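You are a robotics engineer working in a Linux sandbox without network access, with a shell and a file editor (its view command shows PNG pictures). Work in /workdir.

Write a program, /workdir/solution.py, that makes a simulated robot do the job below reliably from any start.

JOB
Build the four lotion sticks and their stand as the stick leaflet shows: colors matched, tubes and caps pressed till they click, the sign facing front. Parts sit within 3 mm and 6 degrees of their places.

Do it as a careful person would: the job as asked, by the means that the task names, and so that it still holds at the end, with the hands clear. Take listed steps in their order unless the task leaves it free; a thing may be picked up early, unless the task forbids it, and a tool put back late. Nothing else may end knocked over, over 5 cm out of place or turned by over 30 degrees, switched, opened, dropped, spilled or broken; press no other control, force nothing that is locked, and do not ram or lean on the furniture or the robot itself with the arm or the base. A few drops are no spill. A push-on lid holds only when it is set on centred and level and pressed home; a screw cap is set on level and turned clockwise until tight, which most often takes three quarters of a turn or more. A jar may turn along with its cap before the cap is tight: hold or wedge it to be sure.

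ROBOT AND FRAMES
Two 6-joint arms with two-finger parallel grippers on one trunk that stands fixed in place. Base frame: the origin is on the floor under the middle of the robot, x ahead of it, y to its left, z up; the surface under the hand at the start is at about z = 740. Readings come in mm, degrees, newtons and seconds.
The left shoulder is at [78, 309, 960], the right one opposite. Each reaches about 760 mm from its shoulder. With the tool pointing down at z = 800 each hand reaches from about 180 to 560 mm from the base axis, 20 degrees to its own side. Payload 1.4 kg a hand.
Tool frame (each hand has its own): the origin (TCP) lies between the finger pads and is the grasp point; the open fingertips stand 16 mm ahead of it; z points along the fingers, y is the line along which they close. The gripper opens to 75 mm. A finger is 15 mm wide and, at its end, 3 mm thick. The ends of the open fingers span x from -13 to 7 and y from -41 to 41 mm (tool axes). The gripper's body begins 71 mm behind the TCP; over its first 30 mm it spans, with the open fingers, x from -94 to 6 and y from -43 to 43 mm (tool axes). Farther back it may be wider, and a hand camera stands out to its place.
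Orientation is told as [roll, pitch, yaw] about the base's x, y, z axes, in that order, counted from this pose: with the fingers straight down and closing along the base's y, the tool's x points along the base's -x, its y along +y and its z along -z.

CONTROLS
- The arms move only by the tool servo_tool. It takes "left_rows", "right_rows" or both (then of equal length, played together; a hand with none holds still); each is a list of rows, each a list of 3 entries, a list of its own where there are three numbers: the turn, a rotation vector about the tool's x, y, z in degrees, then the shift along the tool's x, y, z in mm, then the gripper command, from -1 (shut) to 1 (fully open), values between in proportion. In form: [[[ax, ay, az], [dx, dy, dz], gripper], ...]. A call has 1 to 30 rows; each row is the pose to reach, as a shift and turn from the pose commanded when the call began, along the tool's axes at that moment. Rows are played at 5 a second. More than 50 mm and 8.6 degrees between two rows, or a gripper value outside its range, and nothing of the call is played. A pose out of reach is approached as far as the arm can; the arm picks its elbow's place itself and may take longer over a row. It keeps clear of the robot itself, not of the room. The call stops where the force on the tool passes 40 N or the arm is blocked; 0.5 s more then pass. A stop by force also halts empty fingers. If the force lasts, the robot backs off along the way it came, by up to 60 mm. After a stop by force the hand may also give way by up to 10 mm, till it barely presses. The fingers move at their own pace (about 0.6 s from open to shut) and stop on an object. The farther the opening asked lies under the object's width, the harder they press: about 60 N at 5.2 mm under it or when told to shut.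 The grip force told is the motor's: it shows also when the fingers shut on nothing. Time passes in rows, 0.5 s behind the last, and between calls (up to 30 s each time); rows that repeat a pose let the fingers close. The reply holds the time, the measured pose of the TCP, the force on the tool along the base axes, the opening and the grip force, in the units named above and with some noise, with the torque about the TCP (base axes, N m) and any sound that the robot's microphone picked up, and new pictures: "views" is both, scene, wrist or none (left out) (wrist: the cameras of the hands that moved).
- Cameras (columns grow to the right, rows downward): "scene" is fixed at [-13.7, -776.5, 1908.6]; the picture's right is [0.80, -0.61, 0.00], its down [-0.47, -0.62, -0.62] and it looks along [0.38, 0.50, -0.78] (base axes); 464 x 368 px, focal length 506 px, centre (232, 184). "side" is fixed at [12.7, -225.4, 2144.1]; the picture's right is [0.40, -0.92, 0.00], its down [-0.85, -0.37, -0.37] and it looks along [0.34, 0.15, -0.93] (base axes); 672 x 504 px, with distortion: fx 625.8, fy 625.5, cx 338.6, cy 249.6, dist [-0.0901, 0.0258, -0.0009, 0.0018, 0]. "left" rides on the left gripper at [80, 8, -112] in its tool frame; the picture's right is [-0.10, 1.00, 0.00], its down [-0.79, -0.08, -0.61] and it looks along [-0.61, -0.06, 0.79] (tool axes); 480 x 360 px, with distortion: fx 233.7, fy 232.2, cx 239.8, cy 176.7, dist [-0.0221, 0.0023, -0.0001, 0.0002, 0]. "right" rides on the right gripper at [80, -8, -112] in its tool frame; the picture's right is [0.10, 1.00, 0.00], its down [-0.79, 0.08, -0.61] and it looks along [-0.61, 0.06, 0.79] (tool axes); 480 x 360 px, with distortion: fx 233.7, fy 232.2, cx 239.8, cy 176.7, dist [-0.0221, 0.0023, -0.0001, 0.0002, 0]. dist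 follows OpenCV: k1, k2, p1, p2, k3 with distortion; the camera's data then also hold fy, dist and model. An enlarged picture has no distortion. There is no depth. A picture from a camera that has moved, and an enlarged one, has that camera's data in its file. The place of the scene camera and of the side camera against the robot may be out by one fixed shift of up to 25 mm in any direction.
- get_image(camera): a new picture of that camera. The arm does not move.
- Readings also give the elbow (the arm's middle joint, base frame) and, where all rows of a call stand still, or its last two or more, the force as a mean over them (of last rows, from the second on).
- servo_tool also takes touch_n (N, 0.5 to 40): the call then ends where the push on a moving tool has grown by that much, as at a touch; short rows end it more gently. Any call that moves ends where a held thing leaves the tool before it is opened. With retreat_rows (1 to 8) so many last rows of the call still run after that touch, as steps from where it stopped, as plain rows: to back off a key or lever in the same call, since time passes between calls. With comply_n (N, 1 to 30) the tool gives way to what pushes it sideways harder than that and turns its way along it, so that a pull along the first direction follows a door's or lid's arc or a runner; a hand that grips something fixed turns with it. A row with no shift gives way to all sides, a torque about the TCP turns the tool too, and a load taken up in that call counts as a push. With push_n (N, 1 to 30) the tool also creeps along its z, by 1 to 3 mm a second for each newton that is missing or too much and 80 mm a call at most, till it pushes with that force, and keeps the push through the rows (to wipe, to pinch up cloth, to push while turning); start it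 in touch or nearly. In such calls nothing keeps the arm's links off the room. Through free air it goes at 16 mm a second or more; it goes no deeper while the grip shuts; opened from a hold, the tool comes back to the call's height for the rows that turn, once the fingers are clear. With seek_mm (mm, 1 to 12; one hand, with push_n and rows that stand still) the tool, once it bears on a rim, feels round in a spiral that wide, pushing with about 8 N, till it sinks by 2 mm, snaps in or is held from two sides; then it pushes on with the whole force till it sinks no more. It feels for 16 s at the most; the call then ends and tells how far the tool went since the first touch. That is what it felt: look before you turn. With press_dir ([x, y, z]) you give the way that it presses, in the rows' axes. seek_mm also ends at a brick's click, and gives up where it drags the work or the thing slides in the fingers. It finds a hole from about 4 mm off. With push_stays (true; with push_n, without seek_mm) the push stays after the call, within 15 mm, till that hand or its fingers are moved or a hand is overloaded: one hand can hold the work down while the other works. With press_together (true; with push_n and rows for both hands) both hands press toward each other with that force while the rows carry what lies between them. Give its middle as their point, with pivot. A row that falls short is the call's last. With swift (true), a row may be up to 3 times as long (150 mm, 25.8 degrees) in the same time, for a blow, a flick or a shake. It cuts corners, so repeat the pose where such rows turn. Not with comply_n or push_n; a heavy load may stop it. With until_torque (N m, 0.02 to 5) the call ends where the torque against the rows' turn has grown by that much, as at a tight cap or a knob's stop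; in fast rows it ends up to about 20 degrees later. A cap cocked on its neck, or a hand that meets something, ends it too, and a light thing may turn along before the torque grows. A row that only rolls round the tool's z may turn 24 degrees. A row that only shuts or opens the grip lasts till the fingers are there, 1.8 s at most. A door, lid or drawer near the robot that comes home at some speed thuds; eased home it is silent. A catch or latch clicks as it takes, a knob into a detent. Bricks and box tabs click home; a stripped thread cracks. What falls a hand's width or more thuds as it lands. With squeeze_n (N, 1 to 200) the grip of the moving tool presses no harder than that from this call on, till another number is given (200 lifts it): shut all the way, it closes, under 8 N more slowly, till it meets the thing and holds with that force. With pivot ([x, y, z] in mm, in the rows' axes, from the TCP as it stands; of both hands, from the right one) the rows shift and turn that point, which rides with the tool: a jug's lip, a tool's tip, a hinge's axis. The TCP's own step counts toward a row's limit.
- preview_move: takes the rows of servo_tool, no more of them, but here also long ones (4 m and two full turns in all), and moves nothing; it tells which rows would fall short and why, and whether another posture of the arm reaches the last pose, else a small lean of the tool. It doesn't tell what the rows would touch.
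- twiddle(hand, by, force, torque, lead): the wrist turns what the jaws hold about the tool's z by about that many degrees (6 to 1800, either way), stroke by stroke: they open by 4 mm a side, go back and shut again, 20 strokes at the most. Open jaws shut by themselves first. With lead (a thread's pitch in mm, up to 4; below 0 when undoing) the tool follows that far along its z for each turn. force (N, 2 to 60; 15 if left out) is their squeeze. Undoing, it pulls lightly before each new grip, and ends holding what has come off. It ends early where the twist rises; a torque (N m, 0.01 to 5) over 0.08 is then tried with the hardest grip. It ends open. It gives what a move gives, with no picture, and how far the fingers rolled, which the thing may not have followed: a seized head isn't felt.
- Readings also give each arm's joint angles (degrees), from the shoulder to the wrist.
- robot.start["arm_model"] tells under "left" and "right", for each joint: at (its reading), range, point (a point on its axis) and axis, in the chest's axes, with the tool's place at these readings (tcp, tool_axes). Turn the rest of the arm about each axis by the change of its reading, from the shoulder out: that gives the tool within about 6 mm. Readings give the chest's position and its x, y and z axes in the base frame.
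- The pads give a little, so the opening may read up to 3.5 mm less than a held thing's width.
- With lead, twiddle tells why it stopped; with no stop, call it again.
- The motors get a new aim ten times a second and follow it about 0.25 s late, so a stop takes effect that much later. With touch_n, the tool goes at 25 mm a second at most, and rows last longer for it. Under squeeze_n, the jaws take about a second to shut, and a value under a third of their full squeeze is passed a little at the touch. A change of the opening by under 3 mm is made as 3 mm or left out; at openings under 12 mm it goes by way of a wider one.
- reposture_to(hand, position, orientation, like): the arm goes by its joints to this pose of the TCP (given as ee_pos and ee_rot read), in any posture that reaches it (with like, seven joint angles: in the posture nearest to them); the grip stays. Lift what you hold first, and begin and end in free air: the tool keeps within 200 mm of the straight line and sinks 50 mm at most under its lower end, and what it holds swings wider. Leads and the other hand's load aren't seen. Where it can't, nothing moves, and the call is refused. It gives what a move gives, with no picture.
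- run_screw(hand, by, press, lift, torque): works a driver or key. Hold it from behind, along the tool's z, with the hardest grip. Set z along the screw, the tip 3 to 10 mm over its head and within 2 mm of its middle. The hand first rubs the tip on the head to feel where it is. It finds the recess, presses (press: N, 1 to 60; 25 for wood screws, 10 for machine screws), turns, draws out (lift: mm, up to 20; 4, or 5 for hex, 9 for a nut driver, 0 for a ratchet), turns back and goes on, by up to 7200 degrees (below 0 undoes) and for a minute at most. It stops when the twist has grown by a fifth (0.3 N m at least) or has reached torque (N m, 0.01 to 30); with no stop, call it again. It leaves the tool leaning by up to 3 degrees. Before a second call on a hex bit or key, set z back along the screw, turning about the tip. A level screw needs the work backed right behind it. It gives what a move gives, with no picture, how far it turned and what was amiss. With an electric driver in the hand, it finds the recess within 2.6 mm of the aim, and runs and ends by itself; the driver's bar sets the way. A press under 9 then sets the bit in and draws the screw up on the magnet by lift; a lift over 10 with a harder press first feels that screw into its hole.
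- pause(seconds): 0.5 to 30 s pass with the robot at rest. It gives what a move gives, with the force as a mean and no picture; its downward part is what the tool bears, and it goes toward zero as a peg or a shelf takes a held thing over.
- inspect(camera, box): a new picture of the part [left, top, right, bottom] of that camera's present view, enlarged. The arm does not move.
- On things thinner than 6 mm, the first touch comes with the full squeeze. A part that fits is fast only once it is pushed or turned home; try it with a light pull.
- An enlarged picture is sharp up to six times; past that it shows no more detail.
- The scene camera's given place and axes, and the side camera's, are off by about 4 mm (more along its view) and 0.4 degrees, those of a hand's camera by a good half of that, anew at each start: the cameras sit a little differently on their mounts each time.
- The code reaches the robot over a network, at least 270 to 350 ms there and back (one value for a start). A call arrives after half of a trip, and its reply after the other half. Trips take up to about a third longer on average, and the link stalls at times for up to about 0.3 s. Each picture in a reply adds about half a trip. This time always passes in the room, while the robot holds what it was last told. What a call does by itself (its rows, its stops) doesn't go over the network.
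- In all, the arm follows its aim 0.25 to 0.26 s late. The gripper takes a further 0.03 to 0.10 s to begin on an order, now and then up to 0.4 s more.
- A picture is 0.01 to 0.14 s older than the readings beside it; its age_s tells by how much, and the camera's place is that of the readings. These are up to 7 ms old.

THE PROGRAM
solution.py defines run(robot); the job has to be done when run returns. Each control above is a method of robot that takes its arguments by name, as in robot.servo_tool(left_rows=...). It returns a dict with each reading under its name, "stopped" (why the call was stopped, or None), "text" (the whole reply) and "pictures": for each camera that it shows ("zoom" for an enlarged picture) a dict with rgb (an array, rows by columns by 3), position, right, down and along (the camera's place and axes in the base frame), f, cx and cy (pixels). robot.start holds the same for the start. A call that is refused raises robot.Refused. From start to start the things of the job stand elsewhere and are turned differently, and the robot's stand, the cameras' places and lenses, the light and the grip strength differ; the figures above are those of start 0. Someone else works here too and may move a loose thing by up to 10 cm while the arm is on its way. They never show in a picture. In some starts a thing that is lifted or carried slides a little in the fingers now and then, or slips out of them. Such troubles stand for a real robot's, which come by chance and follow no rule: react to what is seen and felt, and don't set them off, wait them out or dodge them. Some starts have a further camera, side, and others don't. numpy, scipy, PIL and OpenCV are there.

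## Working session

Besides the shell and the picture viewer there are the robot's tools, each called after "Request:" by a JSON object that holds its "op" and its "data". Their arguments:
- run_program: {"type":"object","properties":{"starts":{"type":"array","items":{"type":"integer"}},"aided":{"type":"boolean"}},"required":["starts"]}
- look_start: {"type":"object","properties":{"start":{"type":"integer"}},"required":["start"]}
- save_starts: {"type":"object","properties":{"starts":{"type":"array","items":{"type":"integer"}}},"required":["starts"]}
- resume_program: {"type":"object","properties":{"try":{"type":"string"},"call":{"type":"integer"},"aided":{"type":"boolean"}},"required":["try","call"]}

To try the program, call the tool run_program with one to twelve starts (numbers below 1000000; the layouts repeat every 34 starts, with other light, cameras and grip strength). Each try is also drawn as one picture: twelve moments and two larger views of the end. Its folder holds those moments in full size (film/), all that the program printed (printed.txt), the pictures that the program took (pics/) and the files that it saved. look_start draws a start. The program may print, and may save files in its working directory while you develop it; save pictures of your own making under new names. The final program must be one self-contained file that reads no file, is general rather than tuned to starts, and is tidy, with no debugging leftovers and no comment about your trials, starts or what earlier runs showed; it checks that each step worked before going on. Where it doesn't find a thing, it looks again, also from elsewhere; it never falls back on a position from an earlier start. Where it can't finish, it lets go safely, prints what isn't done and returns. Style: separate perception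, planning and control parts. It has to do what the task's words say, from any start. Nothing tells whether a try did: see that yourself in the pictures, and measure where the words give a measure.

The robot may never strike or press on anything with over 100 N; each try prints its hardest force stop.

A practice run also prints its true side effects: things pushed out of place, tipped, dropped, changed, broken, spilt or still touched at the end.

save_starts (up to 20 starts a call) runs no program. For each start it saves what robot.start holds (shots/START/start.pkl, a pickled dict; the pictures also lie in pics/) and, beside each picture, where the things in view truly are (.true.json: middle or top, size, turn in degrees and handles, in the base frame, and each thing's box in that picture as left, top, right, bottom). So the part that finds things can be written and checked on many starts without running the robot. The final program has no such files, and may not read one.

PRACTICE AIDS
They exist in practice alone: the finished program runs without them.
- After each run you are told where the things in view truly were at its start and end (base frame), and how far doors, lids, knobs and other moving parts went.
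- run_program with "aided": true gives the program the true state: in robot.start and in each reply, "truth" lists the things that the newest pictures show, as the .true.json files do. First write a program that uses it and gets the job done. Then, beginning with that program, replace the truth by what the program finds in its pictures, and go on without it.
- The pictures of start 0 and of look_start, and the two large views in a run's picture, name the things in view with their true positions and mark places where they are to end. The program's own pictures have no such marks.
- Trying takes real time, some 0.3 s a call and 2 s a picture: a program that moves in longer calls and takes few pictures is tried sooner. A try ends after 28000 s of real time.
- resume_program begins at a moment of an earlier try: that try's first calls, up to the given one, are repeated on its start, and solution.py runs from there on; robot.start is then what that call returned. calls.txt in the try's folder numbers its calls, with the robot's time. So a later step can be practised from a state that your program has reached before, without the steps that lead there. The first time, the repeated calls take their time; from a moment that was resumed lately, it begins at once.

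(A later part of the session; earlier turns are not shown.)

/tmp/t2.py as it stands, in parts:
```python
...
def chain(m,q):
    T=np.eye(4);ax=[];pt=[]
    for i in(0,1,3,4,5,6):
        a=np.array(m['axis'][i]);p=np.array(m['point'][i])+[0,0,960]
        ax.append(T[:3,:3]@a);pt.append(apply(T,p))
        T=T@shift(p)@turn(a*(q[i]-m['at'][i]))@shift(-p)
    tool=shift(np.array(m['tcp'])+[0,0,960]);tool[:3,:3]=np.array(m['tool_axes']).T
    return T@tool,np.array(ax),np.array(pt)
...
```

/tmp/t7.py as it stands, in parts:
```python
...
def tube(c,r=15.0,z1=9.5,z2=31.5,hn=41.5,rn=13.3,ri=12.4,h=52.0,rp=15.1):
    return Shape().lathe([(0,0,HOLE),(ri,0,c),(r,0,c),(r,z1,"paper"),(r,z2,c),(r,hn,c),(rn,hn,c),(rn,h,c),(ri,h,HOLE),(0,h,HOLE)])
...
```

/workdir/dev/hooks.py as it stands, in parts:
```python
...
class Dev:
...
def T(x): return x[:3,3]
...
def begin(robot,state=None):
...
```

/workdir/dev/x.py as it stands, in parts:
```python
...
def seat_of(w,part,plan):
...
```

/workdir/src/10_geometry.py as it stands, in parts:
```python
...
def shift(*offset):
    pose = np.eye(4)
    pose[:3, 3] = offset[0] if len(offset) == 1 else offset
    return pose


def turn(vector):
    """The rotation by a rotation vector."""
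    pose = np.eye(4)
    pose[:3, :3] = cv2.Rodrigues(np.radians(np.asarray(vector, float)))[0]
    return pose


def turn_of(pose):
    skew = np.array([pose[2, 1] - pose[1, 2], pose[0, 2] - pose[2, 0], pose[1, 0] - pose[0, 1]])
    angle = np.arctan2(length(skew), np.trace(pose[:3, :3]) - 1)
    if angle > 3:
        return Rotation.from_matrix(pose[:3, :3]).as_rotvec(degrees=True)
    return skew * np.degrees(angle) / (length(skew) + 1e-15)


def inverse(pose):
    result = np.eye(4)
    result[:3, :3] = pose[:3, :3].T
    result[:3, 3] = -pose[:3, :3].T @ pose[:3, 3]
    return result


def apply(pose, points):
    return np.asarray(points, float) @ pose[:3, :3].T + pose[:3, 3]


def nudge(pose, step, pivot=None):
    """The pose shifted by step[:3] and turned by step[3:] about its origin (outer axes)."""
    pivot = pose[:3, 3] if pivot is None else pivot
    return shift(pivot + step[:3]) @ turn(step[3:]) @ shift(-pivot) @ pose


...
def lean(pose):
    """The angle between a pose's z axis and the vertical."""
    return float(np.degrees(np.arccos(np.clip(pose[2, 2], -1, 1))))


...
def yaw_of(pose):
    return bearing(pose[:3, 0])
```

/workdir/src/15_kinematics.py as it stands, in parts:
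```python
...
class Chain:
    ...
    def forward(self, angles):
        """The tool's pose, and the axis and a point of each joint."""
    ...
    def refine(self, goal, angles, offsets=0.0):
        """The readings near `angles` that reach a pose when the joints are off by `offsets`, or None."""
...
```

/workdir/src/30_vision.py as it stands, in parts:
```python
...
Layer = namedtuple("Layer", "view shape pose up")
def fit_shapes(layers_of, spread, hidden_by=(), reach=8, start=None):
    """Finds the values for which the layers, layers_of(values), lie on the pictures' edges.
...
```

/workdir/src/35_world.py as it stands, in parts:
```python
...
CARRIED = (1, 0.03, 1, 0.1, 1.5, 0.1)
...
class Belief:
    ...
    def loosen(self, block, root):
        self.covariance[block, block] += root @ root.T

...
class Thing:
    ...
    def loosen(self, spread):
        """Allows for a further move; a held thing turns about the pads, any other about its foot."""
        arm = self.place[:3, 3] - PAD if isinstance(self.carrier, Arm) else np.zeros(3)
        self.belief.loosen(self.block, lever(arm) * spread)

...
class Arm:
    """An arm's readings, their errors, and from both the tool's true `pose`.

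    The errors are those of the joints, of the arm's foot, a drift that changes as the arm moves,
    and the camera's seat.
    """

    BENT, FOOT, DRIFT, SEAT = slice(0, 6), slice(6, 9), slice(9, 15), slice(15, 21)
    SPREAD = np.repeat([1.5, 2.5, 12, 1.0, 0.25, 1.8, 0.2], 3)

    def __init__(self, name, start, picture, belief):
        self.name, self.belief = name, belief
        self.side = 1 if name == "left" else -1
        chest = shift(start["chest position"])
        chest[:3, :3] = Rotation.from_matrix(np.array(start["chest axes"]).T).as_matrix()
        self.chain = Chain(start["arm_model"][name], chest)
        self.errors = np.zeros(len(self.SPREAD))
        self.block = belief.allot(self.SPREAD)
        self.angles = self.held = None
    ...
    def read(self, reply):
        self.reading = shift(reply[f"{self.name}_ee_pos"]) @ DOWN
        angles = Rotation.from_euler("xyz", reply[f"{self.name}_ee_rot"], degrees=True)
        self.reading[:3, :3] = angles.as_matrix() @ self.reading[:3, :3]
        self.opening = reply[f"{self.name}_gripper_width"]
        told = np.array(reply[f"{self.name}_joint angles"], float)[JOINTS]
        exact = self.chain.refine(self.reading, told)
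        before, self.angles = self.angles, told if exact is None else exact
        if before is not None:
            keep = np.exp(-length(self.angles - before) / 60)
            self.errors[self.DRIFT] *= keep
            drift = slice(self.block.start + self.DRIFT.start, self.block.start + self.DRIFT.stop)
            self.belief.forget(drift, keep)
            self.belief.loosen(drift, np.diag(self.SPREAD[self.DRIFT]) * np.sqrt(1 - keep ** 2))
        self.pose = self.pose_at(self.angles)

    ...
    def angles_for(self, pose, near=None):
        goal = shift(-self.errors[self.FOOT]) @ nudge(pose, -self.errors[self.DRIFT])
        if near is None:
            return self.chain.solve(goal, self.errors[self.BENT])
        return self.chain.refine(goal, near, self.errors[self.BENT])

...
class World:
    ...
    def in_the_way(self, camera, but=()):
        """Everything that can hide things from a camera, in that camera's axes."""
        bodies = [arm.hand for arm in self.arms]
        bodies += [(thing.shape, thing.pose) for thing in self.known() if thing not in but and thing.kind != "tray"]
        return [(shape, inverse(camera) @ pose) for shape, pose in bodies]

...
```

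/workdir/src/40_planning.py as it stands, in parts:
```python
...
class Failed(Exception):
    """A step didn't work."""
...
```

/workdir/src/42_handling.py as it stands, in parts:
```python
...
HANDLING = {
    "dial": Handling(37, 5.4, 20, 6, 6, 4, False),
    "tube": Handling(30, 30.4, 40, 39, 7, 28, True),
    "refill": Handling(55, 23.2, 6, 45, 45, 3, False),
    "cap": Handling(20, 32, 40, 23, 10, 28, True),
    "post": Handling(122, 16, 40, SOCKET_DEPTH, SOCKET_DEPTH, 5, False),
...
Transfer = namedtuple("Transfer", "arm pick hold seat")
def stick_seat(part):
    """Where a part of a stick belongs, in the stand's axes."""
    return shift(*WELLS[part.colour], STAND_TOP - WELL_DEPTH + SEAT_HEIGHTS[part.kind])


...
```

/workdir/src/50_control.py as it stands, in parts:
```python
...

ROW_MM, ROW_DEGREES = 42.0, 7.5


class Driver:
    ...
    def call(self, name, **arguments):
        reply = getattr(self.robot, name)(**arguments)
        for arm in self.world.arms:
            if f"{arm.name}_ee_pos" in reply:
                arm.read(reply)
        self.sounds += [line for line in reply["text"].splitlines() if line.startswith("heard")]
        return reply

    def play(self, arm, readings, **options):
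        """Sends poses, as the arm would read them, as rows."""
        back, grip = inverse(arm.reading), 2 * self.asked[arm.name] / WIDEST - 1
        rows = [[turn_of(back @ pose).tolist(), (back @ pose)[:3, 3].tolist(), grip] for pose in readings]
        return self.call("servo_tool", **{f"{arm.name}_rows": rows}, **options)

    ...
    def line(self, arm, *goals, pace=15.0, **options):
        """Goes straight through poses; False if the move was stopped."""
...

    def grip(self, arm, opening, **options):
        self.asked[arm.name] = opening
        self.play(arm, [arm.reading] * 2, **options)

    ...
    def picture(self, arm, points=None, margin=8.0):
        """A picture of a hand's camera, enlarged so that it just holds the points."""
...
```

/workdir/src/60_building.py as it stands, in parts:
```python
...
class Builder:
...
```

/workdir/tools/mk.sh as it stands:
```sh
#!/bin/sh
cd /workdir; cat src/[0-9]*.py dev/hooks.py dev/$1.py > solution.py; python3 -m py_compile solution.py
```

```bash
cd /workdir && cat > /tmp/a.py <<'E'
import numpy as np
np.set_printoptions(precision=2,suppress=True,linewidth=220,formatter={'float':lambda x:f'{x:6.2f}'})
rows=[l.split() for l in open('runs/009_start6/moves.txt')]
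for a,b in((76,87),(186,195),(281,293),(314,325)):
    lag=0
    for r in rows:
        if a<=int(r[0])<=b:
            D=np.array(r[5:],float);ask=D[6:12]-D[:6];got=D[12:]-D[:6]
            if abs(ask).max()<8: lag=lag+ask-got
            print(r[0],r[2].rjust(2),ask,got,lag)
    print()
E
python3 /tmp/a.py
```

```text
76 14 [ 21.29 -17.16  13.72  21.25 -29.10 -51.25] [ 21.25 -17.17  12.63  22.63 -28.63 -50.77] 0
79  2 [  0.87   1.40   2.95  -6.09  -1.00   0.56] [  0.94   0.95   3.38  -6.45  -0.88   0.26] [ -0.06   0.45  -0.43   0.36  -0.12   0.30]
81  1 [ -0.07   0.96  -0.13  -0.49  -0.19   0.40] [ -0.08   1.19  -0.18  -0.31  -0.20   0.07] [ -0.06   0.22  -0.38   0.18  -0.11   0.63]
82  1 [  0.00   0.04   0.18  -0.58   0.01   0.32] [  0.01   0.16   0.08  -0.70  -0.10   0.37] [ -0.07   0.10  -0.28   0.30  -0.00   0.57]
83  1 [ -0.01  -0.12   0.10   0.12   0.12  -0.05] [  0.03  -0.11   0.31  -0.07   0.07   0.09] [ -0.11   0.09  -0.48   0.50   0.04   0.43]
84  1 [ -0.04  -0.01  -0.20   0.19   0.05  -0.15] [ -0.09   0.02  -0.04   0.07  -0.03  -0.09] [ -0.06   0.06  -0.65   0.62   0.13   0.38]
85  1 [  0.05  -0.03  -0.17   0.13   0.09  -0.05] [ -0.02  -0.00  -0.37   0.03  -0.08  -0.03] [  0.01   0.03  -0.44   0.72   0.30   0.36]
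86  1 [  0.07  -0.03   0.20   0.10   0.17  -0.02] [ -0.02  -0.05   0.41  -0.04   0.08  -0.06] [  0.09   0.05  -0.65   0.85   0.39   0.40]
87  7 [  0.00   0.00   0.00  -0.00   0.00   0.00] [  0.04   1.74   0.47  -2.30  -0.07   0.08] [  0.05  -1.69  -1.12   3.15   0.46   0.31]

187  4 [ -0.04   4.21   3.92  -8.02  -0.09  -0.17] [ -0.07   4.02   4.01  -8.21   0.10  -0.07] 0
189  1 [  0.07   0.53   0.15  -0.36  -0.19  -0.09] [ -0.30   0.43   0.39  -0.46  -0.51  -0.46] [  0.37   0.10  -0.24   0.10   0.31   0.37]
190  1 [  0.37   0.31  -0.08  -0.26   0.31   0.37] [  0.17   0.53  -0.23   0.01   0.09   0.08] [  0.56  -0.12  -0.09  -0.17   0.54   0.66]
191  1 [  0.19  -0.22   0.14  -0.27   0.22   0.29] [  0.27   0.00   0.05  -0.21   0.31  -0.03] [  0.48  -0.34   0.00  -0.24   0.45   0.98]
192  1 [ -0.08  -0.22   0.10  -0.07  -0.09   0.32] [ -0.01  -0.22   0.46  -0.65   0.04   0.26] [  0.42  -0.34  -0.36   0.35   0.32   1.05]
193  1 [ -0.06  -0.01  -0.36   0.58  -0.13   0.07] [ -0.09   0.09  -0.36   0.15  -0.12   0.19] [  0.44  -0.43  -0.36   0.78   0.30   0.92]
194  1 [  0.03  -0.09   0.00   0.43  -0.01  -0.12] [  0.03  -0.22  -0.08   0.49  -0.11   0.04] [  0.44  -0.30  -0.27   0.72   0.41   0.76]
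195  7 [  0.00   0.00   0.00  -0.00   0.00   0.00] [  0.05   0.88   0.36  -1.03   0.06  -0.04] [  0.40  -1.19  -0.62   1.75   0.35   0.80]

283  2 [ -0.27   0.15   2.09  -3.01   0.20   0.30] [ -0.34   0.07   1.91  -2.88   0.07   0.46] [  0.07   0.07   0.18  -0.12   0.13  -0.16]
285  4 [  0.03   2.34   4.13  -6.26   0.13  -0.11] [ -0.15   2.44   3.80  -6.05   0.39   0.07] [  0.25  -0.03   0.51  -0.33  -0.13  -0.34]
287  1 [  0.20   0.31   0.38  -0.61  -0.29  -0.13] [  0.23   0.06   0.56  -0.56  -0.08  -0.05] [  0.22   0.23   0.33  -0.39  -0.34  -0.42]
288  1 [ -0.03   0.38  -0.02  -0.34  -0.20  -0.08] [  0.12   0.34   0.19  -0.53   0.00   0.02] [  0.08   0.26   0.12  -0.19  -0.55  -0.52]
289  1 [ -0.14   0.04  -0.22   0.20  -0.21  -0.09] [ -0.30  -0.08   0.07  -0.23  -0.59  -0.02] [  0.23   0.38  -0.17   0.24  -0.17  -0.59]
290  1 [  0.16   0.12  -0.29   0.43   0.38  -0.08] [  0.04   0.43  -0.95   0.69   0.02  -0.21] [  0.35   0.07   0.48  -0.02   0.19  -0.46]
291  1 [  0.12  -0.30   0.65  -0.25   0.36   0.14] [  0.14  -0.07   0.69  -0.09   0.49   0.12] [  0.33  -0.16   0.45  -0.18   0.07  -0.43]
292  1 [ -0.01  -0.23  -0.04  -0.16  -0.12   0.02] [  0.04  -0.35   0.27  -0.20  -0.02  -0.01] [  0.28  -0.04   0.14  -0.14  -0.04  -0.40]
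293  7 [  0.00   0.00   0.00   0.00   0.00   0.00] [ -0.01   0.54   0.45  -1.34   0.06   0.02] [  0.29  -0.58  -0.31   1.19  -0.10  -0.42]

314 26 [ 80.47 -28.68  30.50  -1.21  -2.87  -6.58] [ 80.25 -28.85  29.97  -0.46  -2.83  -6.39] 0
317  2 [  0.41   0.11   2.32  -3.66   0.28  -0.02] [  0.42   0.32   1.29  -2.91   0.06   0.10] [ -0.01  -0.22   1.03  -0.75   0.22  -0.12]
319  1 [  0.15  -0.30   1.75  -1.46   0.28   0.04] [  0.02  -0.02   1.87  -1.64   0.00   0.02] [  0.13  -0.50   0.92  -0.57   0.49  -0.10]
320  1 [  0.13  -0.20   0.13  -0.12   0.27   0.02] [  0.32  -0.33   0.33  -0.20   0.54  -0.16] [ -0.07  -0.36   0.72  -0.49   0.23   0.09]
321  1 [ -0.19   0.13  -0.20   0.07  -0.26   0.19] [ -0.27  -0.02  -0.17  -0.02  -0.42  -0.06] [  0.01  -0.21   0.70  -0.41   0.39   0.34]
322  1 [  0.08   0.16  -0.02   0.09   0.16   0.25] [ -0.05   0.11  -0.20   0.09   0.02   0.05] [  0.14  -0.16   0.87  -0.41   0.53   0.54]
323  1 [  0.13   0.05   0.17   0.00   0.14   0.21] [  0.25   0.26  -0.29   0.25   0.47   0.42] [  0.01  -0.38   1.32  -0.65   0.21   0.32]
324  1 [ -0.13  -0.21   0.46  -0.25  -0.32  -0.22] [ -0.05  -0.18   0.89  -0.41  -0.12  -0.05] [ -0.07  -0.42   0.90  -0.49   0.02   0.15]
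325 20 [  0.00   0.00   0.00   0.00   0.00   0.00] [ -0.02  -0.02   1.04  -2.41   0.05   0.06] [ -0.04  -0.39  -0.15   1.92  -0.04   0.09]
```

```bash
cd /workdir && cat > dev/e8.py <<'E'
def run(robot):
    d=begin(robot,'/workdir/runs/009_start6/purple_refill_hover.state');w=d.world;a=w.arms[1]
    np.set_printoptions(precision=2)
    d.line(a,shift(Z*20)@a.pose,rest=2)
    def P(): return T(a.reading).copy()
    def cam():
        p=robot.get_image(camera='right');return np.array(p['pictures']['right']['position'])-T(a.reading@a.mount),[k for k in p if 'ee_pos' in k]
    print('cam',cam())
    for rows in(1,4):
      for step in((0,0,0),(0,0,0),(.3,0,0),(.3,0,0),(.3,0,0),(-.3,0,0),(-.3,0,0),(0,1,0),(0,1,0),(0,-1,0),(0,-1,0),(0,0,-1),(0,0,-1),(0,0,2)):
        p0=P();d.play(a,[shift(step)@a.reading]*rows);p1=P();c=cam()[0]
        d.call('pause',seconds=.5);p2=P();d.call('pause',seconds=1.5);p3=P()
        print(rows,step,p1-p0-step,'cam',c,'then',p2-p1,p3-p2)
E
tools/mk.sh e8; grep -c . runs/009_start6/calls.txt; sed -n 324,326p runs/009_start6/calls.txt | cut -c1-200
```

```text
547
324 496.5 s servo_tool
325 501.4 s servo_tool
326 501.8 s inspect
```

Request:
{"op": "resume_program", "data": {"try": "009_start6", "call": 324}}

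```text
start 6: the program ran to its end; ended at 663 s after 114 calls; force stops 0; side effects: stick purple balm is still touched; picture: runs/010_start6/film.png
truly, at the start (base frame, mm): counter stand middle [488.0, -65.0, 755.0], turned -85.0 degrees; purple twist dial middle [490.0, 216.0, 772.0], turned -85.0 degrees; purple balm refill middle [564.0, -514.0, 774.0], turned -82.0 degrees; green twist dial middle [478.0, 348.0, 772.0], turned -85.0 degrees; green balm refill middle [547.0, -383.0, 774.0], turned -82.0 degrees; orange twist dial middle [496.0, 151.0, 772.0], turned -85.0 degrees; orange balm refill middle [555.0, -449.0, 774.0], turned -82.0 degrees; blue twist dial middle [484.0, 282.0, 772.0], turned -85.0 degrees; blue balm refill middle [538.0, -318.0, 774.0], turned -82.0 degrees; slotted post middle [652.0, 315.0, 820.0], turned -85.0 degrees; slotted post middle [661.0, 215.0, 820.0], turned -85.0 degrees; wooden sign middle [645.0, -403.0, 775.0], turned -82.0 degrees; purple tube middle [559.0, 289.0, 771.0], turned -85.0 degrees; purple cap middle [463.0, -328.0, 760.0], turned -82.0 degrees; green tube middle [571.0, 158.0, 771.0], turned -85.0 degrees; green cap middle [481.0, -459.0, 760.0], turned -82.0 degrees
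truly, at the end (base frame, mm): counter stand middle [306.0, 1.0, 755.0], turned -92.0 degrees; purple twist dial middle [297.0, 88.0, 790.0], turned -163.0 degrees; purple balm refill middle [294.0, 84.0, 882.0], turned 4.0 degrees; green twist dial middle [295.0, 29.0, 790.0], turned -131.0 degrees; green balm refill middle [547.0, -383.0, 774.0], turned -82.0 degrees; orange twist dial middle [293.0, -28.0, 790.0], turned -132.0 degrees; orange balm refill middle [555.0, -449.0, 774.0], turned -82.0 degrees; blue twist dial middle [292.0, -86.0, 790.0], turned -147.0 degrees; blue balm refill middle [538.0, -318.0, 774.0], turned -82.0 degrees; slotted post middle [652.0, 315.0, 820.0], turned -84.0 degrees; slotted post middle [661.0, 215.0, 820.0], turned -85.0 degrees; wooden sign middle [645.0, -403.0, 775.0], turned -82.0 degrees; purple tube middle [297.0, 88.0, 807.0], turned -92.0 degrees; purple cap middle [463.0, -328.0, 760.0], turned -82.0 degrees; green tube middle [295.0, 29.0, 807.0], turned -92.0 degrees; green cap middle [481.0, -459.0, 760.0], turned -82.0 degrees
cam (array([ 0.03, -0.5 ,  0.11]), [])
1 (0, 0, 0) [0.  0.1 0.1] cam [ 0.1  -0.39  0.31] then [0.  0.1 0.2] [0.  0.1 0.2]
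1 (0, 0, 0) [0.1 0.  0. ] cam [ 0.1  -0.49  0.21] then [0.1 0.  0.3] [0.  0.  0.2]
1 (0.3, 0, 0) [-0.3  0.   0. ] cam [ 0.07 -0.28  0.01] then [0.  0.  0.1] [0.  0.1 0.1]
1 (0.3, 0, 0) [ 0.7 -0.2  0. ] cam [-0.26 -0.58  0.11] then [0.  0.1 0.2] [0.1 0.  0.1]
1 (0.3, 0, 0) [-0.1 -0.4  0.1] cam [-0.36 -0.48  0.11] then [0.  0.1 0.1] [-0.2  0.   0.2]
1 (-0.3, 0, 0) [0.3 0.  0.1] cam [ 0.24 -0.28 -0.19] then [0.  0.1 0.1] [0. 0. 0.]
1 (-0.3, 0, 0) [-0.2 -0.6 -0.8] cam [ 0.17 -0.6   0.21] then [ 0.  -0.1  0. ] [-0.1 -0.1  0. ]
1 (0, 1, 0) [-0.1 -0.8  0. ] cam [ 0.27 -0.5   0.21] then [0.1 0.  0.1] [0.  0.1 0.1]
1 (0, 1, 0) [-0.2  0.4  1. ] cam [-0.34 -0.07  0.32] then [0.  0.1 0. ] [0. 0. 0.]
1 (0, -1, 0) [ 0.3  0.  -0.6] cam [-0.2  -0.49  0.21] then [ 0.  -0.1  0. ] [-0.1 -0.1  0. ]
1 (0, -1, 0) [-1.3 -0.6 -1.6] cam [-0.21 -0.53  0.01] then [0. 0. 0.] [ 0.  -0.1  0. ]
1 (0, 0, -1) [0.  0.  0.9] cam [-0.21 -0.43  0.01] then [0.1 0.1 0. ] [0.  0.  0.1]
1 (0, 0, -1) [0.2 0.2 0.8] cam [-0.34 -0.52  0.11] then [-0.1  0.  -0.1] [ 0.  -0.1  0. ]
1 (0, 0, 2) [ 0.3 -0.5 -2.2] cam [-0.04 -0.23  0.31] then [0.2 0.4 0.7] [0.1 0.1 0.2]
4 (0, 0, 0) [0.  0.  0.1] cam [-0.1  -0.41  0.01] then [0.1 0.1 0.1] [0.  0.  0.1]
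4 (0, 0, 0) [0.  0.1 0. ] cam [-0.1  -0.51 -0.09] then [-0.2  0.1  0. ] [0. 0. 0.]
4 (0.3, 0, 0) [-0.2  0.   0.1] cam [ 0.   -0.71  0.11] then [0. 0. 0.] [0.  0.  0.1]
4 (0.3, 0, 0) [ 0.5 -0.1  0.4] cam [-0.06 -0.5   0.11] then [0.1 0.1 0.1] [0.  0.  0.1]
4 (0.3, 0, 0) [-0.2  0.1  0.1] cam [-0.16 -0.6  -0.09] then [0. 0. 0.] [0.  0.  0.1]
4 (-0.3, 0, 0) [0.3 0.1 0. ] cam [ 0.01 -0.49  0.11] then [0.1 0.  0. ] [0.  0.  0.1]
4 (-0.3, 0, 0) [0.3 0.  0. ] cam [-0.09 -0.49  0.01] then [0. 0. 0.] [0. 0. 0.]
4 (0, 1, 0) [-0.1 -0.9  0. ] cam [-0.16 -0.38  0.01] then [0.  0.1 0. ] [-0.1  0.2  0. ]
4 (0, 1, 0) [1.  0.6 0.4] cam [-0.19 -0.57  0.12] then [0.1 0.  0.1] [0.  0.1 0. ]
4 (0, -1, 0) [-0.5 -0.1 -0.5] cam [-0.06 -0.28  0.21] then [-0.1 -0.1  0. ] [ 0.  -0.1 -0.1]
4 (0, -1, 0) [-1.1 -0.6 -1.7] cam [-0.04 -0.53  0.21] then [ 0.  -0.1  0. ] [ 0.  -0.1  0.1]
4 (0, 0, -1) [-0.5  0.1  0.8] cam [-0.04 -0.23  0.21] then [0. 0. 0.] [-0.1 -0.1  0. ]
4 (0, 0, -1) [ 0.4 -0.7 -0.2] cam [-0.31 -0.34 -0.19] then [ 0.  -0.1  0. ] [-0.1  0.   0. ]
4 (0, 0, 2) [-0.5  0.4 -1.3] cam [-0.04 -0.53  0.01] then [0.  0.1 0.2] [0.  0.  0.2]
```

```bash
cd /workdir && cat > /tmp/a.py <<'E'
import numpy as np
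np.set_printoptions(precision=2,suppress=True,linewidth=220,formatter={'float':lambda x:f'{x:6.2f}'})
rows=[l.split() for l in open('runs/010_start6/moves.txt')][1:]
c=0;q00=np.array(rows[0][5:11],float)
for r in rows:
    D=np.array(r[5:],float);ask=D[6:12]-D[:6];c=c+ask
    print(r[2],c,D[12:]-q00,c-(D[12:]-q00))
print(q00)
E
python3 /tmp/a.py
```

```text
1 [  0.00   0.00   0.00   0.00   0.00   0.00] [  0.01  -0.08   0.12  -0.14   0.01   0.01] [ -0.01   0.08  -0.12   0.14  -0.01  -0.01]
1 [  0.00   0.00  -0.00   0.00   0.00   0.00] [  0.01  -0.04  -0.04  -0.02   0.01   0.01] [ -0.01   0.04   0.04   0.02  -0.01  -0.01]
1 [ -0.03   0.04  -0.05   0.02  -0.01  -0.03] [ -0.00  -0.14   0.02  -0.08   0.00  -0.00] [ -0.03   0.17  -0.07   0.10  -0.02  -0.03]
1 [ -0.07   0.07  -0.11   0.03  -0.02  -0.06] [ -0.12  -0.04  -0.18   0.01  -0.00  -0.02] [  0.05   0.11   0.07   0.02  -0.02  -0.05]
1 [ -0.10   0.11  -0.16   0.05  -0.04  -0.09] [ -0.17  -0.07  -0.21   0.08  -0.02  -0.07] [  0.07   0.18   0.05  -0.03  -0.02  -0.03]
1 [ -0.07   0.07  -0.11   0.03  -0.03  -0.06] [ -0.14  -0.09  -0.28   0.17  -0.01  -0.04] [  0.07   0.16   0.17  -0.13  -0.01  -0.02]
1 [ -0.03   0.04  -0.06   0.02  -0.01  -0.03] [ -0.12  -0.13  -0.07   0.10  -0.00  -0.02] [  0.08   0.17   0.01  -0.09  -0.01  -0.01]
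1 [  0.03   0.24  -0.37   0.13   0.01   0.03] [ -0.10  -0.16  -0.03   0.09   0.00   0.00] [  0.13   0.40  -0.34   0.04   0.01   0.03]
1 [  0.10   0.44  -0.69   0.25   0.04   0.09] [  0.01  -0.10  -0.36   0.15  -0.03  -0.09] [  0.09   0.54  -0.33   0.10   0.07   0.18]
1 [  0.03   0.24  -0.37   0.13   0.01   0.03] [ -0.08  -0.04  -0.36   0.29  -0.03  -0.08] [  0.11   0.27  -0.01  -0.16   0.04   0.11]
1 [ -0.04   0.03  -0.05   0.02  -0.01  -0.03] [ -0.05  -0.23   0.26   0.18  -0.02  -0.04] [  0.01   0.27  -0.31  -0.16   0.01   0.01]
1 [ -0.04   0.06   0.13  -0.19  -0.01  -0.03] [ -0.05  -0.25   0.31   0.14  -0.02  -0.05] [  0.02   0.31  -0.18  -0.34   0.01   0.02]
1 [ -0.04   0.09   0.31  -0.41  -0.01  -0.03] [ -0.07  -0.25   0.34   0.00  -0.03  -0.06] [  0.03   0.34  -0.03  -0.41   0.01   0.03]
1 [ -0.04   0.03  -0.05   0.02  -0.01  -0.03] [ -0.13  -0.24   0.37   0.06  -0.01  -0.02] [  0.09   0.27  -0.42  -0.05   0.00  -0.01]
4 [ -0.04   0.03  -0.05   0.01  -0.01  -0.03] [ -0.12  -0.32   0.31   0.01  -0.01  -0.02] [  0.09   0.35  -0.36   0.01  -0.00  -0.01]
4 [ -0.04   0.03  -0.05   0.01  -0.01  -0.03] [ -0.12  -0.27   0.19   0.08  -0.01  -0.02] [  0.09   0.30  -0.24  -0.06  -0.00  -0.01]
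4 [ -0.07   0.07  -0.10   0.03  -0.02  -0.06] [ -0.10  -0.27   0.16   0.10  -0.00  -0.01] [  0.03   0.33  -0.27  -0.07  -0.02  -0.06]
4 [ -0.10   0.10  -0.16   0.05  -0.04  -0.10] [ -0.20  -0.30   0.11   0.08   0.00   0.00] [  0.09   0.40  -0.27  -0.04  -0.04  -0.10]
4 [ -0.14   0.14  -0.21   0.07  -0.05  -0.13] [ -0.21  -0.24  -0.04   0.18   0.00  -0.01] [  0.07   0.38  -0.17  -0.12  -0.05  -0.12]
4 [ -0.10   0.10  -0.16   0.05  -0.04  -0.10] [ -0.20  -0.32   0.08   0.04   0.00   0.00] [  0.09   0.42  -0.23   0.00  -0.04  -0.10]
4 [ -0.07   0.06  -0.10   0.03  -0.02  -0.06] [ -0.21  -0.31   0.04   0.07   0.00  -0.01] [  0.14   0.38  -0.14  -0.04  -0.02  -0.05]
4 [ -0.00   0.27  -0.42   0.15   0.00  -0.00] [ -0.20  -0.31   0.04   0.07  -0.03  -0.09] [  0.19   0.58  -0.45   0.08   0.03   0.09]
4 [  0.06   0.47  -0.74   0.26   0.03   0.06] [ -0.17   0.08  -0.64   0.25  -0.02  -0.07] [  0.23   0.39  -0.10   0.01   0.05   0.13]
4 [ -0.00   0.27  -0.42   0.15   0.00  -0.00] [ -0.19  -0.06  -0.34   0.20  -0.03  -0.09] [  0.19   0.33  -0.08  -0.05   0.03   0.09]
4 [ -0.07   0.06  -0.10   0.03  -0.02  -0.07] [ -0.18  -0.14   0.11   0.22  -0.03  -0.07] [  0.11   0.20  -0.21  -0.19   0.01   0.01]
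4 [ -0.07   0.09   0.08  -0.18  -0.02  -0.07] [ -0.13  -0.22   0.25   0.16  -0.01  -0.03] [  0.06   0.31  -0.17  -0.34  -0.01  -0.04]
4 [ -0.07   0.12   0.26  -0.39  -0.02  -0.07] [ -0.22  -0.21   0.50   0.00  -0.05  -0.11] [  0.15   0.33  -0.24  -0.40   0.03   0.04]
4 [ -0.07   0.06  -0.10   0.03  -0.02  -0.07] [ -0.13  -0.34   0.56  -0.02  -0.01  -0.03] [  0.06   0.40  -0.65   0.05  -0.01  -0.04]
[ 59.50  31.55  79.24  47.47  93.81   1.02]
```

```bash
cd /workdir && cat > dev/e8.py <<'E'
def run(robot):
    d=begin(robot,'/workdir/runs/009_start6/purple_refill_hover.state');w=d.world;a=w.arms[1];part=a.held;tube=w.parts['tube'][0]
    np.set_printoptions(precision=2);Dev.keep=False
    d.line(a,shift(Z*10)@a.pose,rest=2)
    G=a.reading.copy();C=G.copy();rng=np.random.default_rng(1);tip=T(part.place)
    def go(poses):
        nonlocal C
        rows=[[turn_of(inverse(C)@p).tolist(),T(inverse(C)@p).tolist(),-1] for p in poses];C=poses[-1]
        d.call('servo_tool',right_rows=rows)
    fk=lambda q:a.chain.forward(q)[0]
    def path(g,kind):
        q=a.chain.refine(g,a.angles);up=lambda h:a.chain.refine(shift(Z*h)@g,q)-q
        side=np.array([.5,0,0,0,1,1])
        if kind=='A': return [fk(q+up(8)*s) for s in(1,1,.5,0)]
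        if kind=='B': return [fk(q+(up(8)+side)*s) for s in(1,1,.5,0)]
        if kind=='C': return [fk(q+up(15)*s+side*t) for s,t in((1,1),(1,1),(.75,.5),(.5,0),(.25,0),(0,0))]
        if kind=='D': return [fk(q+(up(5)+side)*s) for s in(1,-.8,.65,-.5,.38,-.27,.17,-.08,0)]
        if kind=='E': return [fk(q+(up(8)+side)*s) for s in(1,1,0)]
        if kind=='F': return [fk(q+(up(10)+side)*s) for s in(1,1,.85,.7,.55,.4,.25,.12,0)]
    cam0=a.camera;t0=tube.pose;st0=w.stand.pose;pts=np.vstack([part.skin,tube.skin]);hold=inverse(cam0)@part.pose
    for kind in 'ABCDEF':
        E=[];V=[]
        for k in range(8):
            g=shift(*rng.uniform(-1,1,2),rng.uniform(-2,2))@G;go(path(g,kind))
            E.append(apply(a.reading,tip)-apply(g,tip))
            v=d.picture(a,pts,14);cam=a.camera
            f=fit_shapes(lambda x:[Layer(v,t.shape,inverse(nudge(cam,x,T(part.pose)))@t.pose,cam[2,:3]) for t in(tube,w.stand)],[2,2,2,.5,.5,.5],w.in_the_way(cam,[tube,w.stand]),8)
            V.append(f.values[:3])
        E=np.array(E);V=np.array(V);print(kind,'mean',E.mean(0),'sd',E.std(0),'vision mean',V.mean(0),'sd',V.std(0),'total sd',(E+V).std(0))
E
tools/mk.sh e8
```

```text
(no output)
```

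Request:
{"op": "resume_program", "data": {"try": "009_start6", "call": 324}}

```text
start 6: the program ran to its end; ended at 631 s after 97 calls; force stops 0; side effects: stick purple balm is still touched; picture: runs/011_start6/film.png
truly, at the start (base frame, mm): counter stand middle [488.0, -65.0, 755.0], turned -85.0 degrees; purple twist dial middle [490.0, 216.0, 772.0], turned -85.0 degrees; purple balm refill middle [564.0, -514.0, 774.0], turned -82.0 degrees; green twist dial middle [478.0, 348.0, 772.0], turned -85.0 degrees; green balm refill middle [547.0, -383.0, 774.0], turned -82.0 degrees; orange twist dial middle [496.0, 151.0, 772.0], turned -85.0 degrees; orange balm refill middle [555.0, -449.0, 774.0], turned -82.0 degrees; blue twist dial middle [484.0, 282.0, 772.0], turned -85.0 degrees; blue balm refill middle [538.0, -318.0, 774.0], turned -82.0 degrees; slotted post middle [652.0, 315.0, 820.0], turned -85.0 degrees; slotted post middle [661.0, 215.0, 820.0], turned -85.0 degrees; wooden sign middle [645.0, -403.0, 775.0], turned -82.0 degrees; purple tube middle [559.0, 289.0, 771.0], turned -85.0 degrees; purple cap middle [463.0, -328.0, 760.0], turned -82.0 degrees; green tube middle [571.0, 158.0, 771.0], turned -85.0 degrees; green cap middle [481.0, -459.0, 760.0], turned -82.0 degrees
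truly, at the end (base frame, mm): counter stand middle [306.0, 1.0, 755.0], turned -92.0 degrees; purple twist dial middle [297.0, 88.0, 790.0], turned -163.0 degrees; purple balm refill middle [294.0, 83.0, 873.0], turned 4.0 degrees; green twist dial middle [295.0, 29.0, 790.0], turned -131.0 degrees; green balm refill middle [547.0, -383.0, 774.0], turned -82.0 degrees; orange twist dial middle [293.0, -28.0, 790.0], turned -132.0 degrees; orange balm refill middle [555.0, -449.0, 774.0], turned -82.0 degrees; blue twist dial middle [292.0, -86.0, 790.0], turned -147.0 degrees; blue balm refill middle [538.0, -318.0, 774.0], turned -82.0 degrees; slotted post middle [652.0, 315.0, 820.0], turned -84.0 degrees; slotted post middle [661.0, 215.0, 820.0], turned -85.0 degrees; wooden sign middle [645.0, -403.0, 775.0], turned -82.0 degrees; purple tube middle [297.0, 88.0, 807.0], turned -92.0 degrees; purple cap middle [463.0, -328.0, 760.0], turned -82.0 degrees; green tube middle [295.0, 29.0, 807.0], turned -92.0 degrees; green cap middle [481.0, -459.0, 760.0], turned -82.0 degrees
A mean [ 0.38 -1.06  3.43] sd [0.65 0.87 0.64] vision mean [-0.36  0.18 -0.74] sd [0.53 0.17 0.19] total sd [0.73 0.81 0.75]
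B mean [ 0.14 -1.12  3.99] sd [0.54 0.56 1.27] vision mean [-1.33  0.76 -0.98] sd [0.17 0.17 0.38] total sd [0.49 0.63 1.6 ]
C mean [ 0.72 -1.87  4.37] sd [0.72 0.72 0.56] vision mean [-1.13  0.49 -0.97] sd [0.4  0.27 0.16] total sd [0.61 0.71 0.57]
D mean [ 0.43 -0.73  3.13] sd [0.58 0.56 0.65] vision mean [-0.3  -0.05 -1.33] sd [0.37 0.26 0.2 ] total sd [0.63 0.64 0.76]
E mean [ 0.12 -1.17  3.23] sd [1.11 0.69 0.77] vision mean [-1.31  0.44 -1.35] sd [0.28 0.17 0.34] total sd [1.3  0.72 1.06]
F mean [ 0.03 -1.88  3.12] sd [0.48 0.42 0.74] vision mean [-1.32  0.22 -1.79] sd [0.23 0.2  0.24] total sd [0.26 0.4  0.87]
```

```bash
cd /workdir && python3 - <<'E'
p='src/35_world.py';s=open(p).read()
s=s.replace('''            self.belief.loosen(drift, np.diag(self.SPREAD[self.DRIFT]) * np.sqrt(1 - keep ** 2))
''','''            self.belief.loosen(drift, np.diag(self.SPREAD[self.DRIFT] * np.sqrt(1 - keep ** 2) + self.BACKLASH))
''')
s=s.replace('''    SPREAD = np.repeat([1.5, 2.5, 12, 1.0, 0.25, 1.8, 0.2], 3)
''','''    SPREAD = np.repeat([1.5, 2.5, 12, 1.0, 0.25, 1.8, 0.2], 3)
    BACKLASH = np.repeat([0.3, 0.06], 3)
''')
open(p,'w').write(s)
p='src/50_control.py';s=open(p).read()
s=s.replace('''    def grip(self''','''    def land(self, arm, goal, height=8.0):
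        """Comes down on a pose slowly, each joint always from the same side, so that friction acts alike."""
        end = arm.angles_for(goal, arm.angles)
        top = arm.angles_for(shift(Z * height) @ goal, arm.angles)
        if end is None or top is None:
            raise Failed(f"the {arm.name} hand can't reach {np.round(goal[:3, 3])}")
        rows = [arm.chain.forward(end + (top - end) * down + SWERVE * aside)[0]
                for down, aside in zip((1, 1, 0.83, 0.66, 0.5, 0.33, 0.16, 0), (0.5, 1, 0.75, 0.5, 0.25, 0, 0, 0))]
        return not self.play(arm, rows)["stopped"]

    def grip(self''')
s=s.replace('''ROW_MM, ROW_DEGREES = 42.0, 7.5
''','''ROW_MM, ROW_DEGREES = 42.0, 7.5
SWERVE = np.array([0.45, 0, 0, 0, 0.6, 0.8])
''')
open(p,'w').write(s)
E
cat > dev/e8.py <<'E'
exec(open('/workdir/dev/x.py').read())
def run(robot):
    d=begin(robot,'/workdir/runs/009_start6/purple_refill_hover.state');w=d.world;a=w.arms[1];part=a.held;tube=w.parts['tube'][0];b=Builder(d)
    Dev.keep=False;H=HANDLING['refill']
    seat=stick_seat(part)@turn(Z*yaw_of(inverse(w.stand.pose)@part.pose));plan=Transfer(a,None,None,seat)
    d.line(a,shift(Z*8)@a.pose,rest=2)
    def look():
        part.loosen(CARRIED);tube.loosen((.3,.3,.1,.5,.5,0));ok=b.scout.look(a,[part,tube],margin=12)
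        return ok,T(part.pose)-T(seat_of(w,part,plan))-Z*H.mouth
    look()
    for off in((0,0),(0,0),(0,0),(0,0),(.5,0),(0,.5),(-.5,0),(0,-.5),(1,0),(0,1),(-1,0),(0,-1),(1.5,0),(0,1.5),(-1.5,0),(0,-1.5),(2,0),(0,-2)):
        goal=lambda h:shift(*off,H.mouth+h)@seat_of(w,part,plan)@inverse(part.place)
        for k in range(2): d.land(a,goal(2.5));ok,m=look()
        p0=T(a.pose);d.line(a,shift(-Z*(m[2]+3.5))@a.pose,pace=1.4);moved=T(a.pose)-p0;F=Dev.reply['right_ft_force'];ok2,m2=look()
        print(off,m,'moved',moved,F[2],'->',m2,ok,ok2,'lean',round(lean(tube.place),1),T(part.place))
        d.line(a,shift(Z*10)@a.pose,pace=3);look()
E
tools/mk.sh e8
```

```text
(no output)
```

Request:
{"op": "resume_program", "data": {"try": "009_start6", "call": 324}}

```text
start 6: the program ran to its end; ended at 724 s after 146 calls; force stops 0; side effects: stick purple balm is still touched; picture: runs/012_start6/film.png
truly, at the start (base frame, mm): counter stand middle [488.0, -65.0, 755.0], turned -85.0 degrees; purple twist dial middle [490.0, 216.0, 772.0], turned -85.0 degrees; purple balm refill middle [564.0, -514.0, 774.0], turned -82.0 degrees; green twist dial middle [478.0, 348.0, 772.0], turned -85.0 degrees; green balm refill middle [547.0, -383.0, 774.0], turned -82.0 degrees; orange twist dial middle [496.0, 151.0, 772.0], turned -85.0 degrees; orange balm refill middle [555.0, -449.0, 774.0], turned -82.0 degrees; blue twist dial middle [484.0, 282.0, 772.0], turned -85.0 degrees; blue balm refill middle [538.0, -318.0, 774.0], turned -82.0 degrees; slotted post middle [652.0, 315.0, 820.0], turned -85.0 degrees; slotted post middle [661.0, 215.0, 820.0], turned -85.0 degrees; wooden sign middle [645.0, -403.0, 775.0], turned -82.0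 degrees; purple tube middle [559.0, 289.0, 771.0], turned -85.0 degrees; purple cap middle [463.0, -328.0, 760.0], turned -82.0 degrees; green tube middle [571.0, 158.0, 771.0], turned -85.0 degrees; green cap middle [481.0, -459.0, 760.0], turned -82.0 degrees
truly, at the end (base frame, mm): counter stand middle [306.0, 1.0, 755.0], turned -92.0 degrees; purple twist dial middle [298.0, 88.0, 790.0], turned -163.0 degrees; purple balm refill middle [297.0, 84.0, 866.0], turned 2.0 degrees; green twist dial middle [295.0, 29.0, 790.0], turned -131.0 degrees; green balm refill middle [547.0, -383.0, 774.0], turned -82.0 degrees; orange twist dial middle [293.0, -28.0, 790.0], turned -132.0 degrees; orange balm refill middle [555.0, -449.0, 774.0], turned -82.0 degrees; blue twist dial middle [292.0, -86.0, 790.0], turned -147.0 degrees; blue balm refill middle [538.0, -318.0, 774.0], turned -82.0 degrees; slotted post middle [652.0, 315.0, 820.0], turned -84.0 degrees; slotted post middle [661.0, 215.0, 820.0], turned -85.0 degrees; wooden sign middle [645.0, -403.0, 775.0], turned -82.0 degrees; purple tube middle [298.0, 88.0, 807.0], turned -91.0 degrees; purple cap middle [463.0, -328.0, 760.0], turned -82.0 degrees; green tube middle [295.0, 29.0, 807.0], turned -92.0 degrees; green cap middle [481.0, -459.0, 760.0], turned -82.0 degrees
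(0, 0) [0.4 2.  5.3] moved [ 0.1 -0.1 -9. ] 1.9 -> [ 0.7  1.9 -3.7] True True lean 0.7 [20.9  0.7 56.9]
(0, 0) [-1.2 -1.4  2.9] moved [ 0.3 -0.1 -4.7] 1.2 -> [-0.9 -1.1 -1.8] True True lean 0.8 [20.8  0.7 56.7]
(0, 0) [ 1.2 -0.3  3.1] moved [-0.3 -0.4 -6.5] 0.2 -> [ 1.3  0.2 -3.4] True True lean 0.3 [20.9  0.7 56.8]
(0, 0) [0.1 0.1 4.8] moved [ 0.7  0.4 -7.4] 3.4 -> [-0.2 -0.8 -2.3] True True lean 0.6 [23.   0.6 55.7]
(0.5, 0) [2.  1.2 4.1] moved [-0.8 -0.9 -7.9] 1.4 -> [ 1.3  0.4 -3.7] True True lean 0.9 [23.2  0.4 55.7]
(0, 0.5) [ 0.7 -0.7  2.8] moved [-0.8  0.7 -5.7] 2.3 -> [ 0.9  0.1 -2.9] True True lean 0.5 [23.3  0.4 55.7]
(-0.5, 0) [-2.2 -1.3  3.1] moved [ 0.1  1.7 -5.2] 2.9 -> [-2.2 -1.5 -1.9] True True lean 1.0 [24.9  0.4 54.8]
(0, -0.5) [ 0.1 -1.3  0. ] moved [ 0.1  0.3 -1.8] 1.2 -> [ 0.5 -1.2 -1.3] True True lean 1.1 [25.3  0.3 54.5]
(1, 0) [ 1.3 -1.3  2.8] moved [ 0.7  0.6 -7.4] -0.9 -> [ 1.2 -0.3 -4.5] True True lean 1.0 [25.4  0.3 54.6]
(0, 1) [-0.3  1.1  3.6] moved [ 0.7 -0.8 -7.5] -0.1 -> [ 0.3  0.2 -3.9] True True lean 1.0 [25.4  0.2 54.5]
(-1, 0) [-0.5 -1.3  3.5] moved [ 1.5  2.5 -5.8] 3.4 -> [-0.4 -1.2 -1.7] True True lean 0.8 [28.8  0.1 52.4]
(0, -1) [-0.4 -3.2  2.5] moved [ 1.6  2.9 -3.9] 3.4 -> [ 0.4 -2.3 -1. ] True True lean 1.4 [31.2 -0.1 50.6]
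(1.5, 0) [ 0.7 -1.5  2.2] moved [ 0.1 -0.1 -5.5] 2.0 -> [ 0.8 -0.5 -3.2] True True lean 0.9 [31.2 -0.3 50.6]
(0, 1.5) [0.  1.8 3. ] moved [-0.3 -0.1 -5.8] 1.5 -> [ 0.1  1.4 -3. ] True True lean 1.2 [31.3 -0.4 50.5]
(-1.5, 0) [-1.  -0.3  1.8] moved [-0.3  0.4 -5.2] 0.6 -> [ 0.   0.  -3.2] True True lean 1.0 [31.3 -0.4 50.5]
(0, -1.5) [ 0.9 -1.1  2.5] moved [-0.2  0.5 -4.5] 1.4 -> [ 1.2 -0.4 -1.8] True True lean 1.1 [31.3 -0.4 50.5]
(2, 0) [1.6 0.2 1.7] moved [-0.5 -0.7 -5.5] 0.3 -> [ 1.1 -0.4 -3.9] True True lean 1.2 [31.4 -0.4 50.5]
(0, -2) [ 0.1 -2.8  3.4] moved [ 0.2  2.  -4.6] 3.5 -> [ 0.3 -2.5 -1. ] True True lean 1.5 [33.  -0.4 49.2]
```

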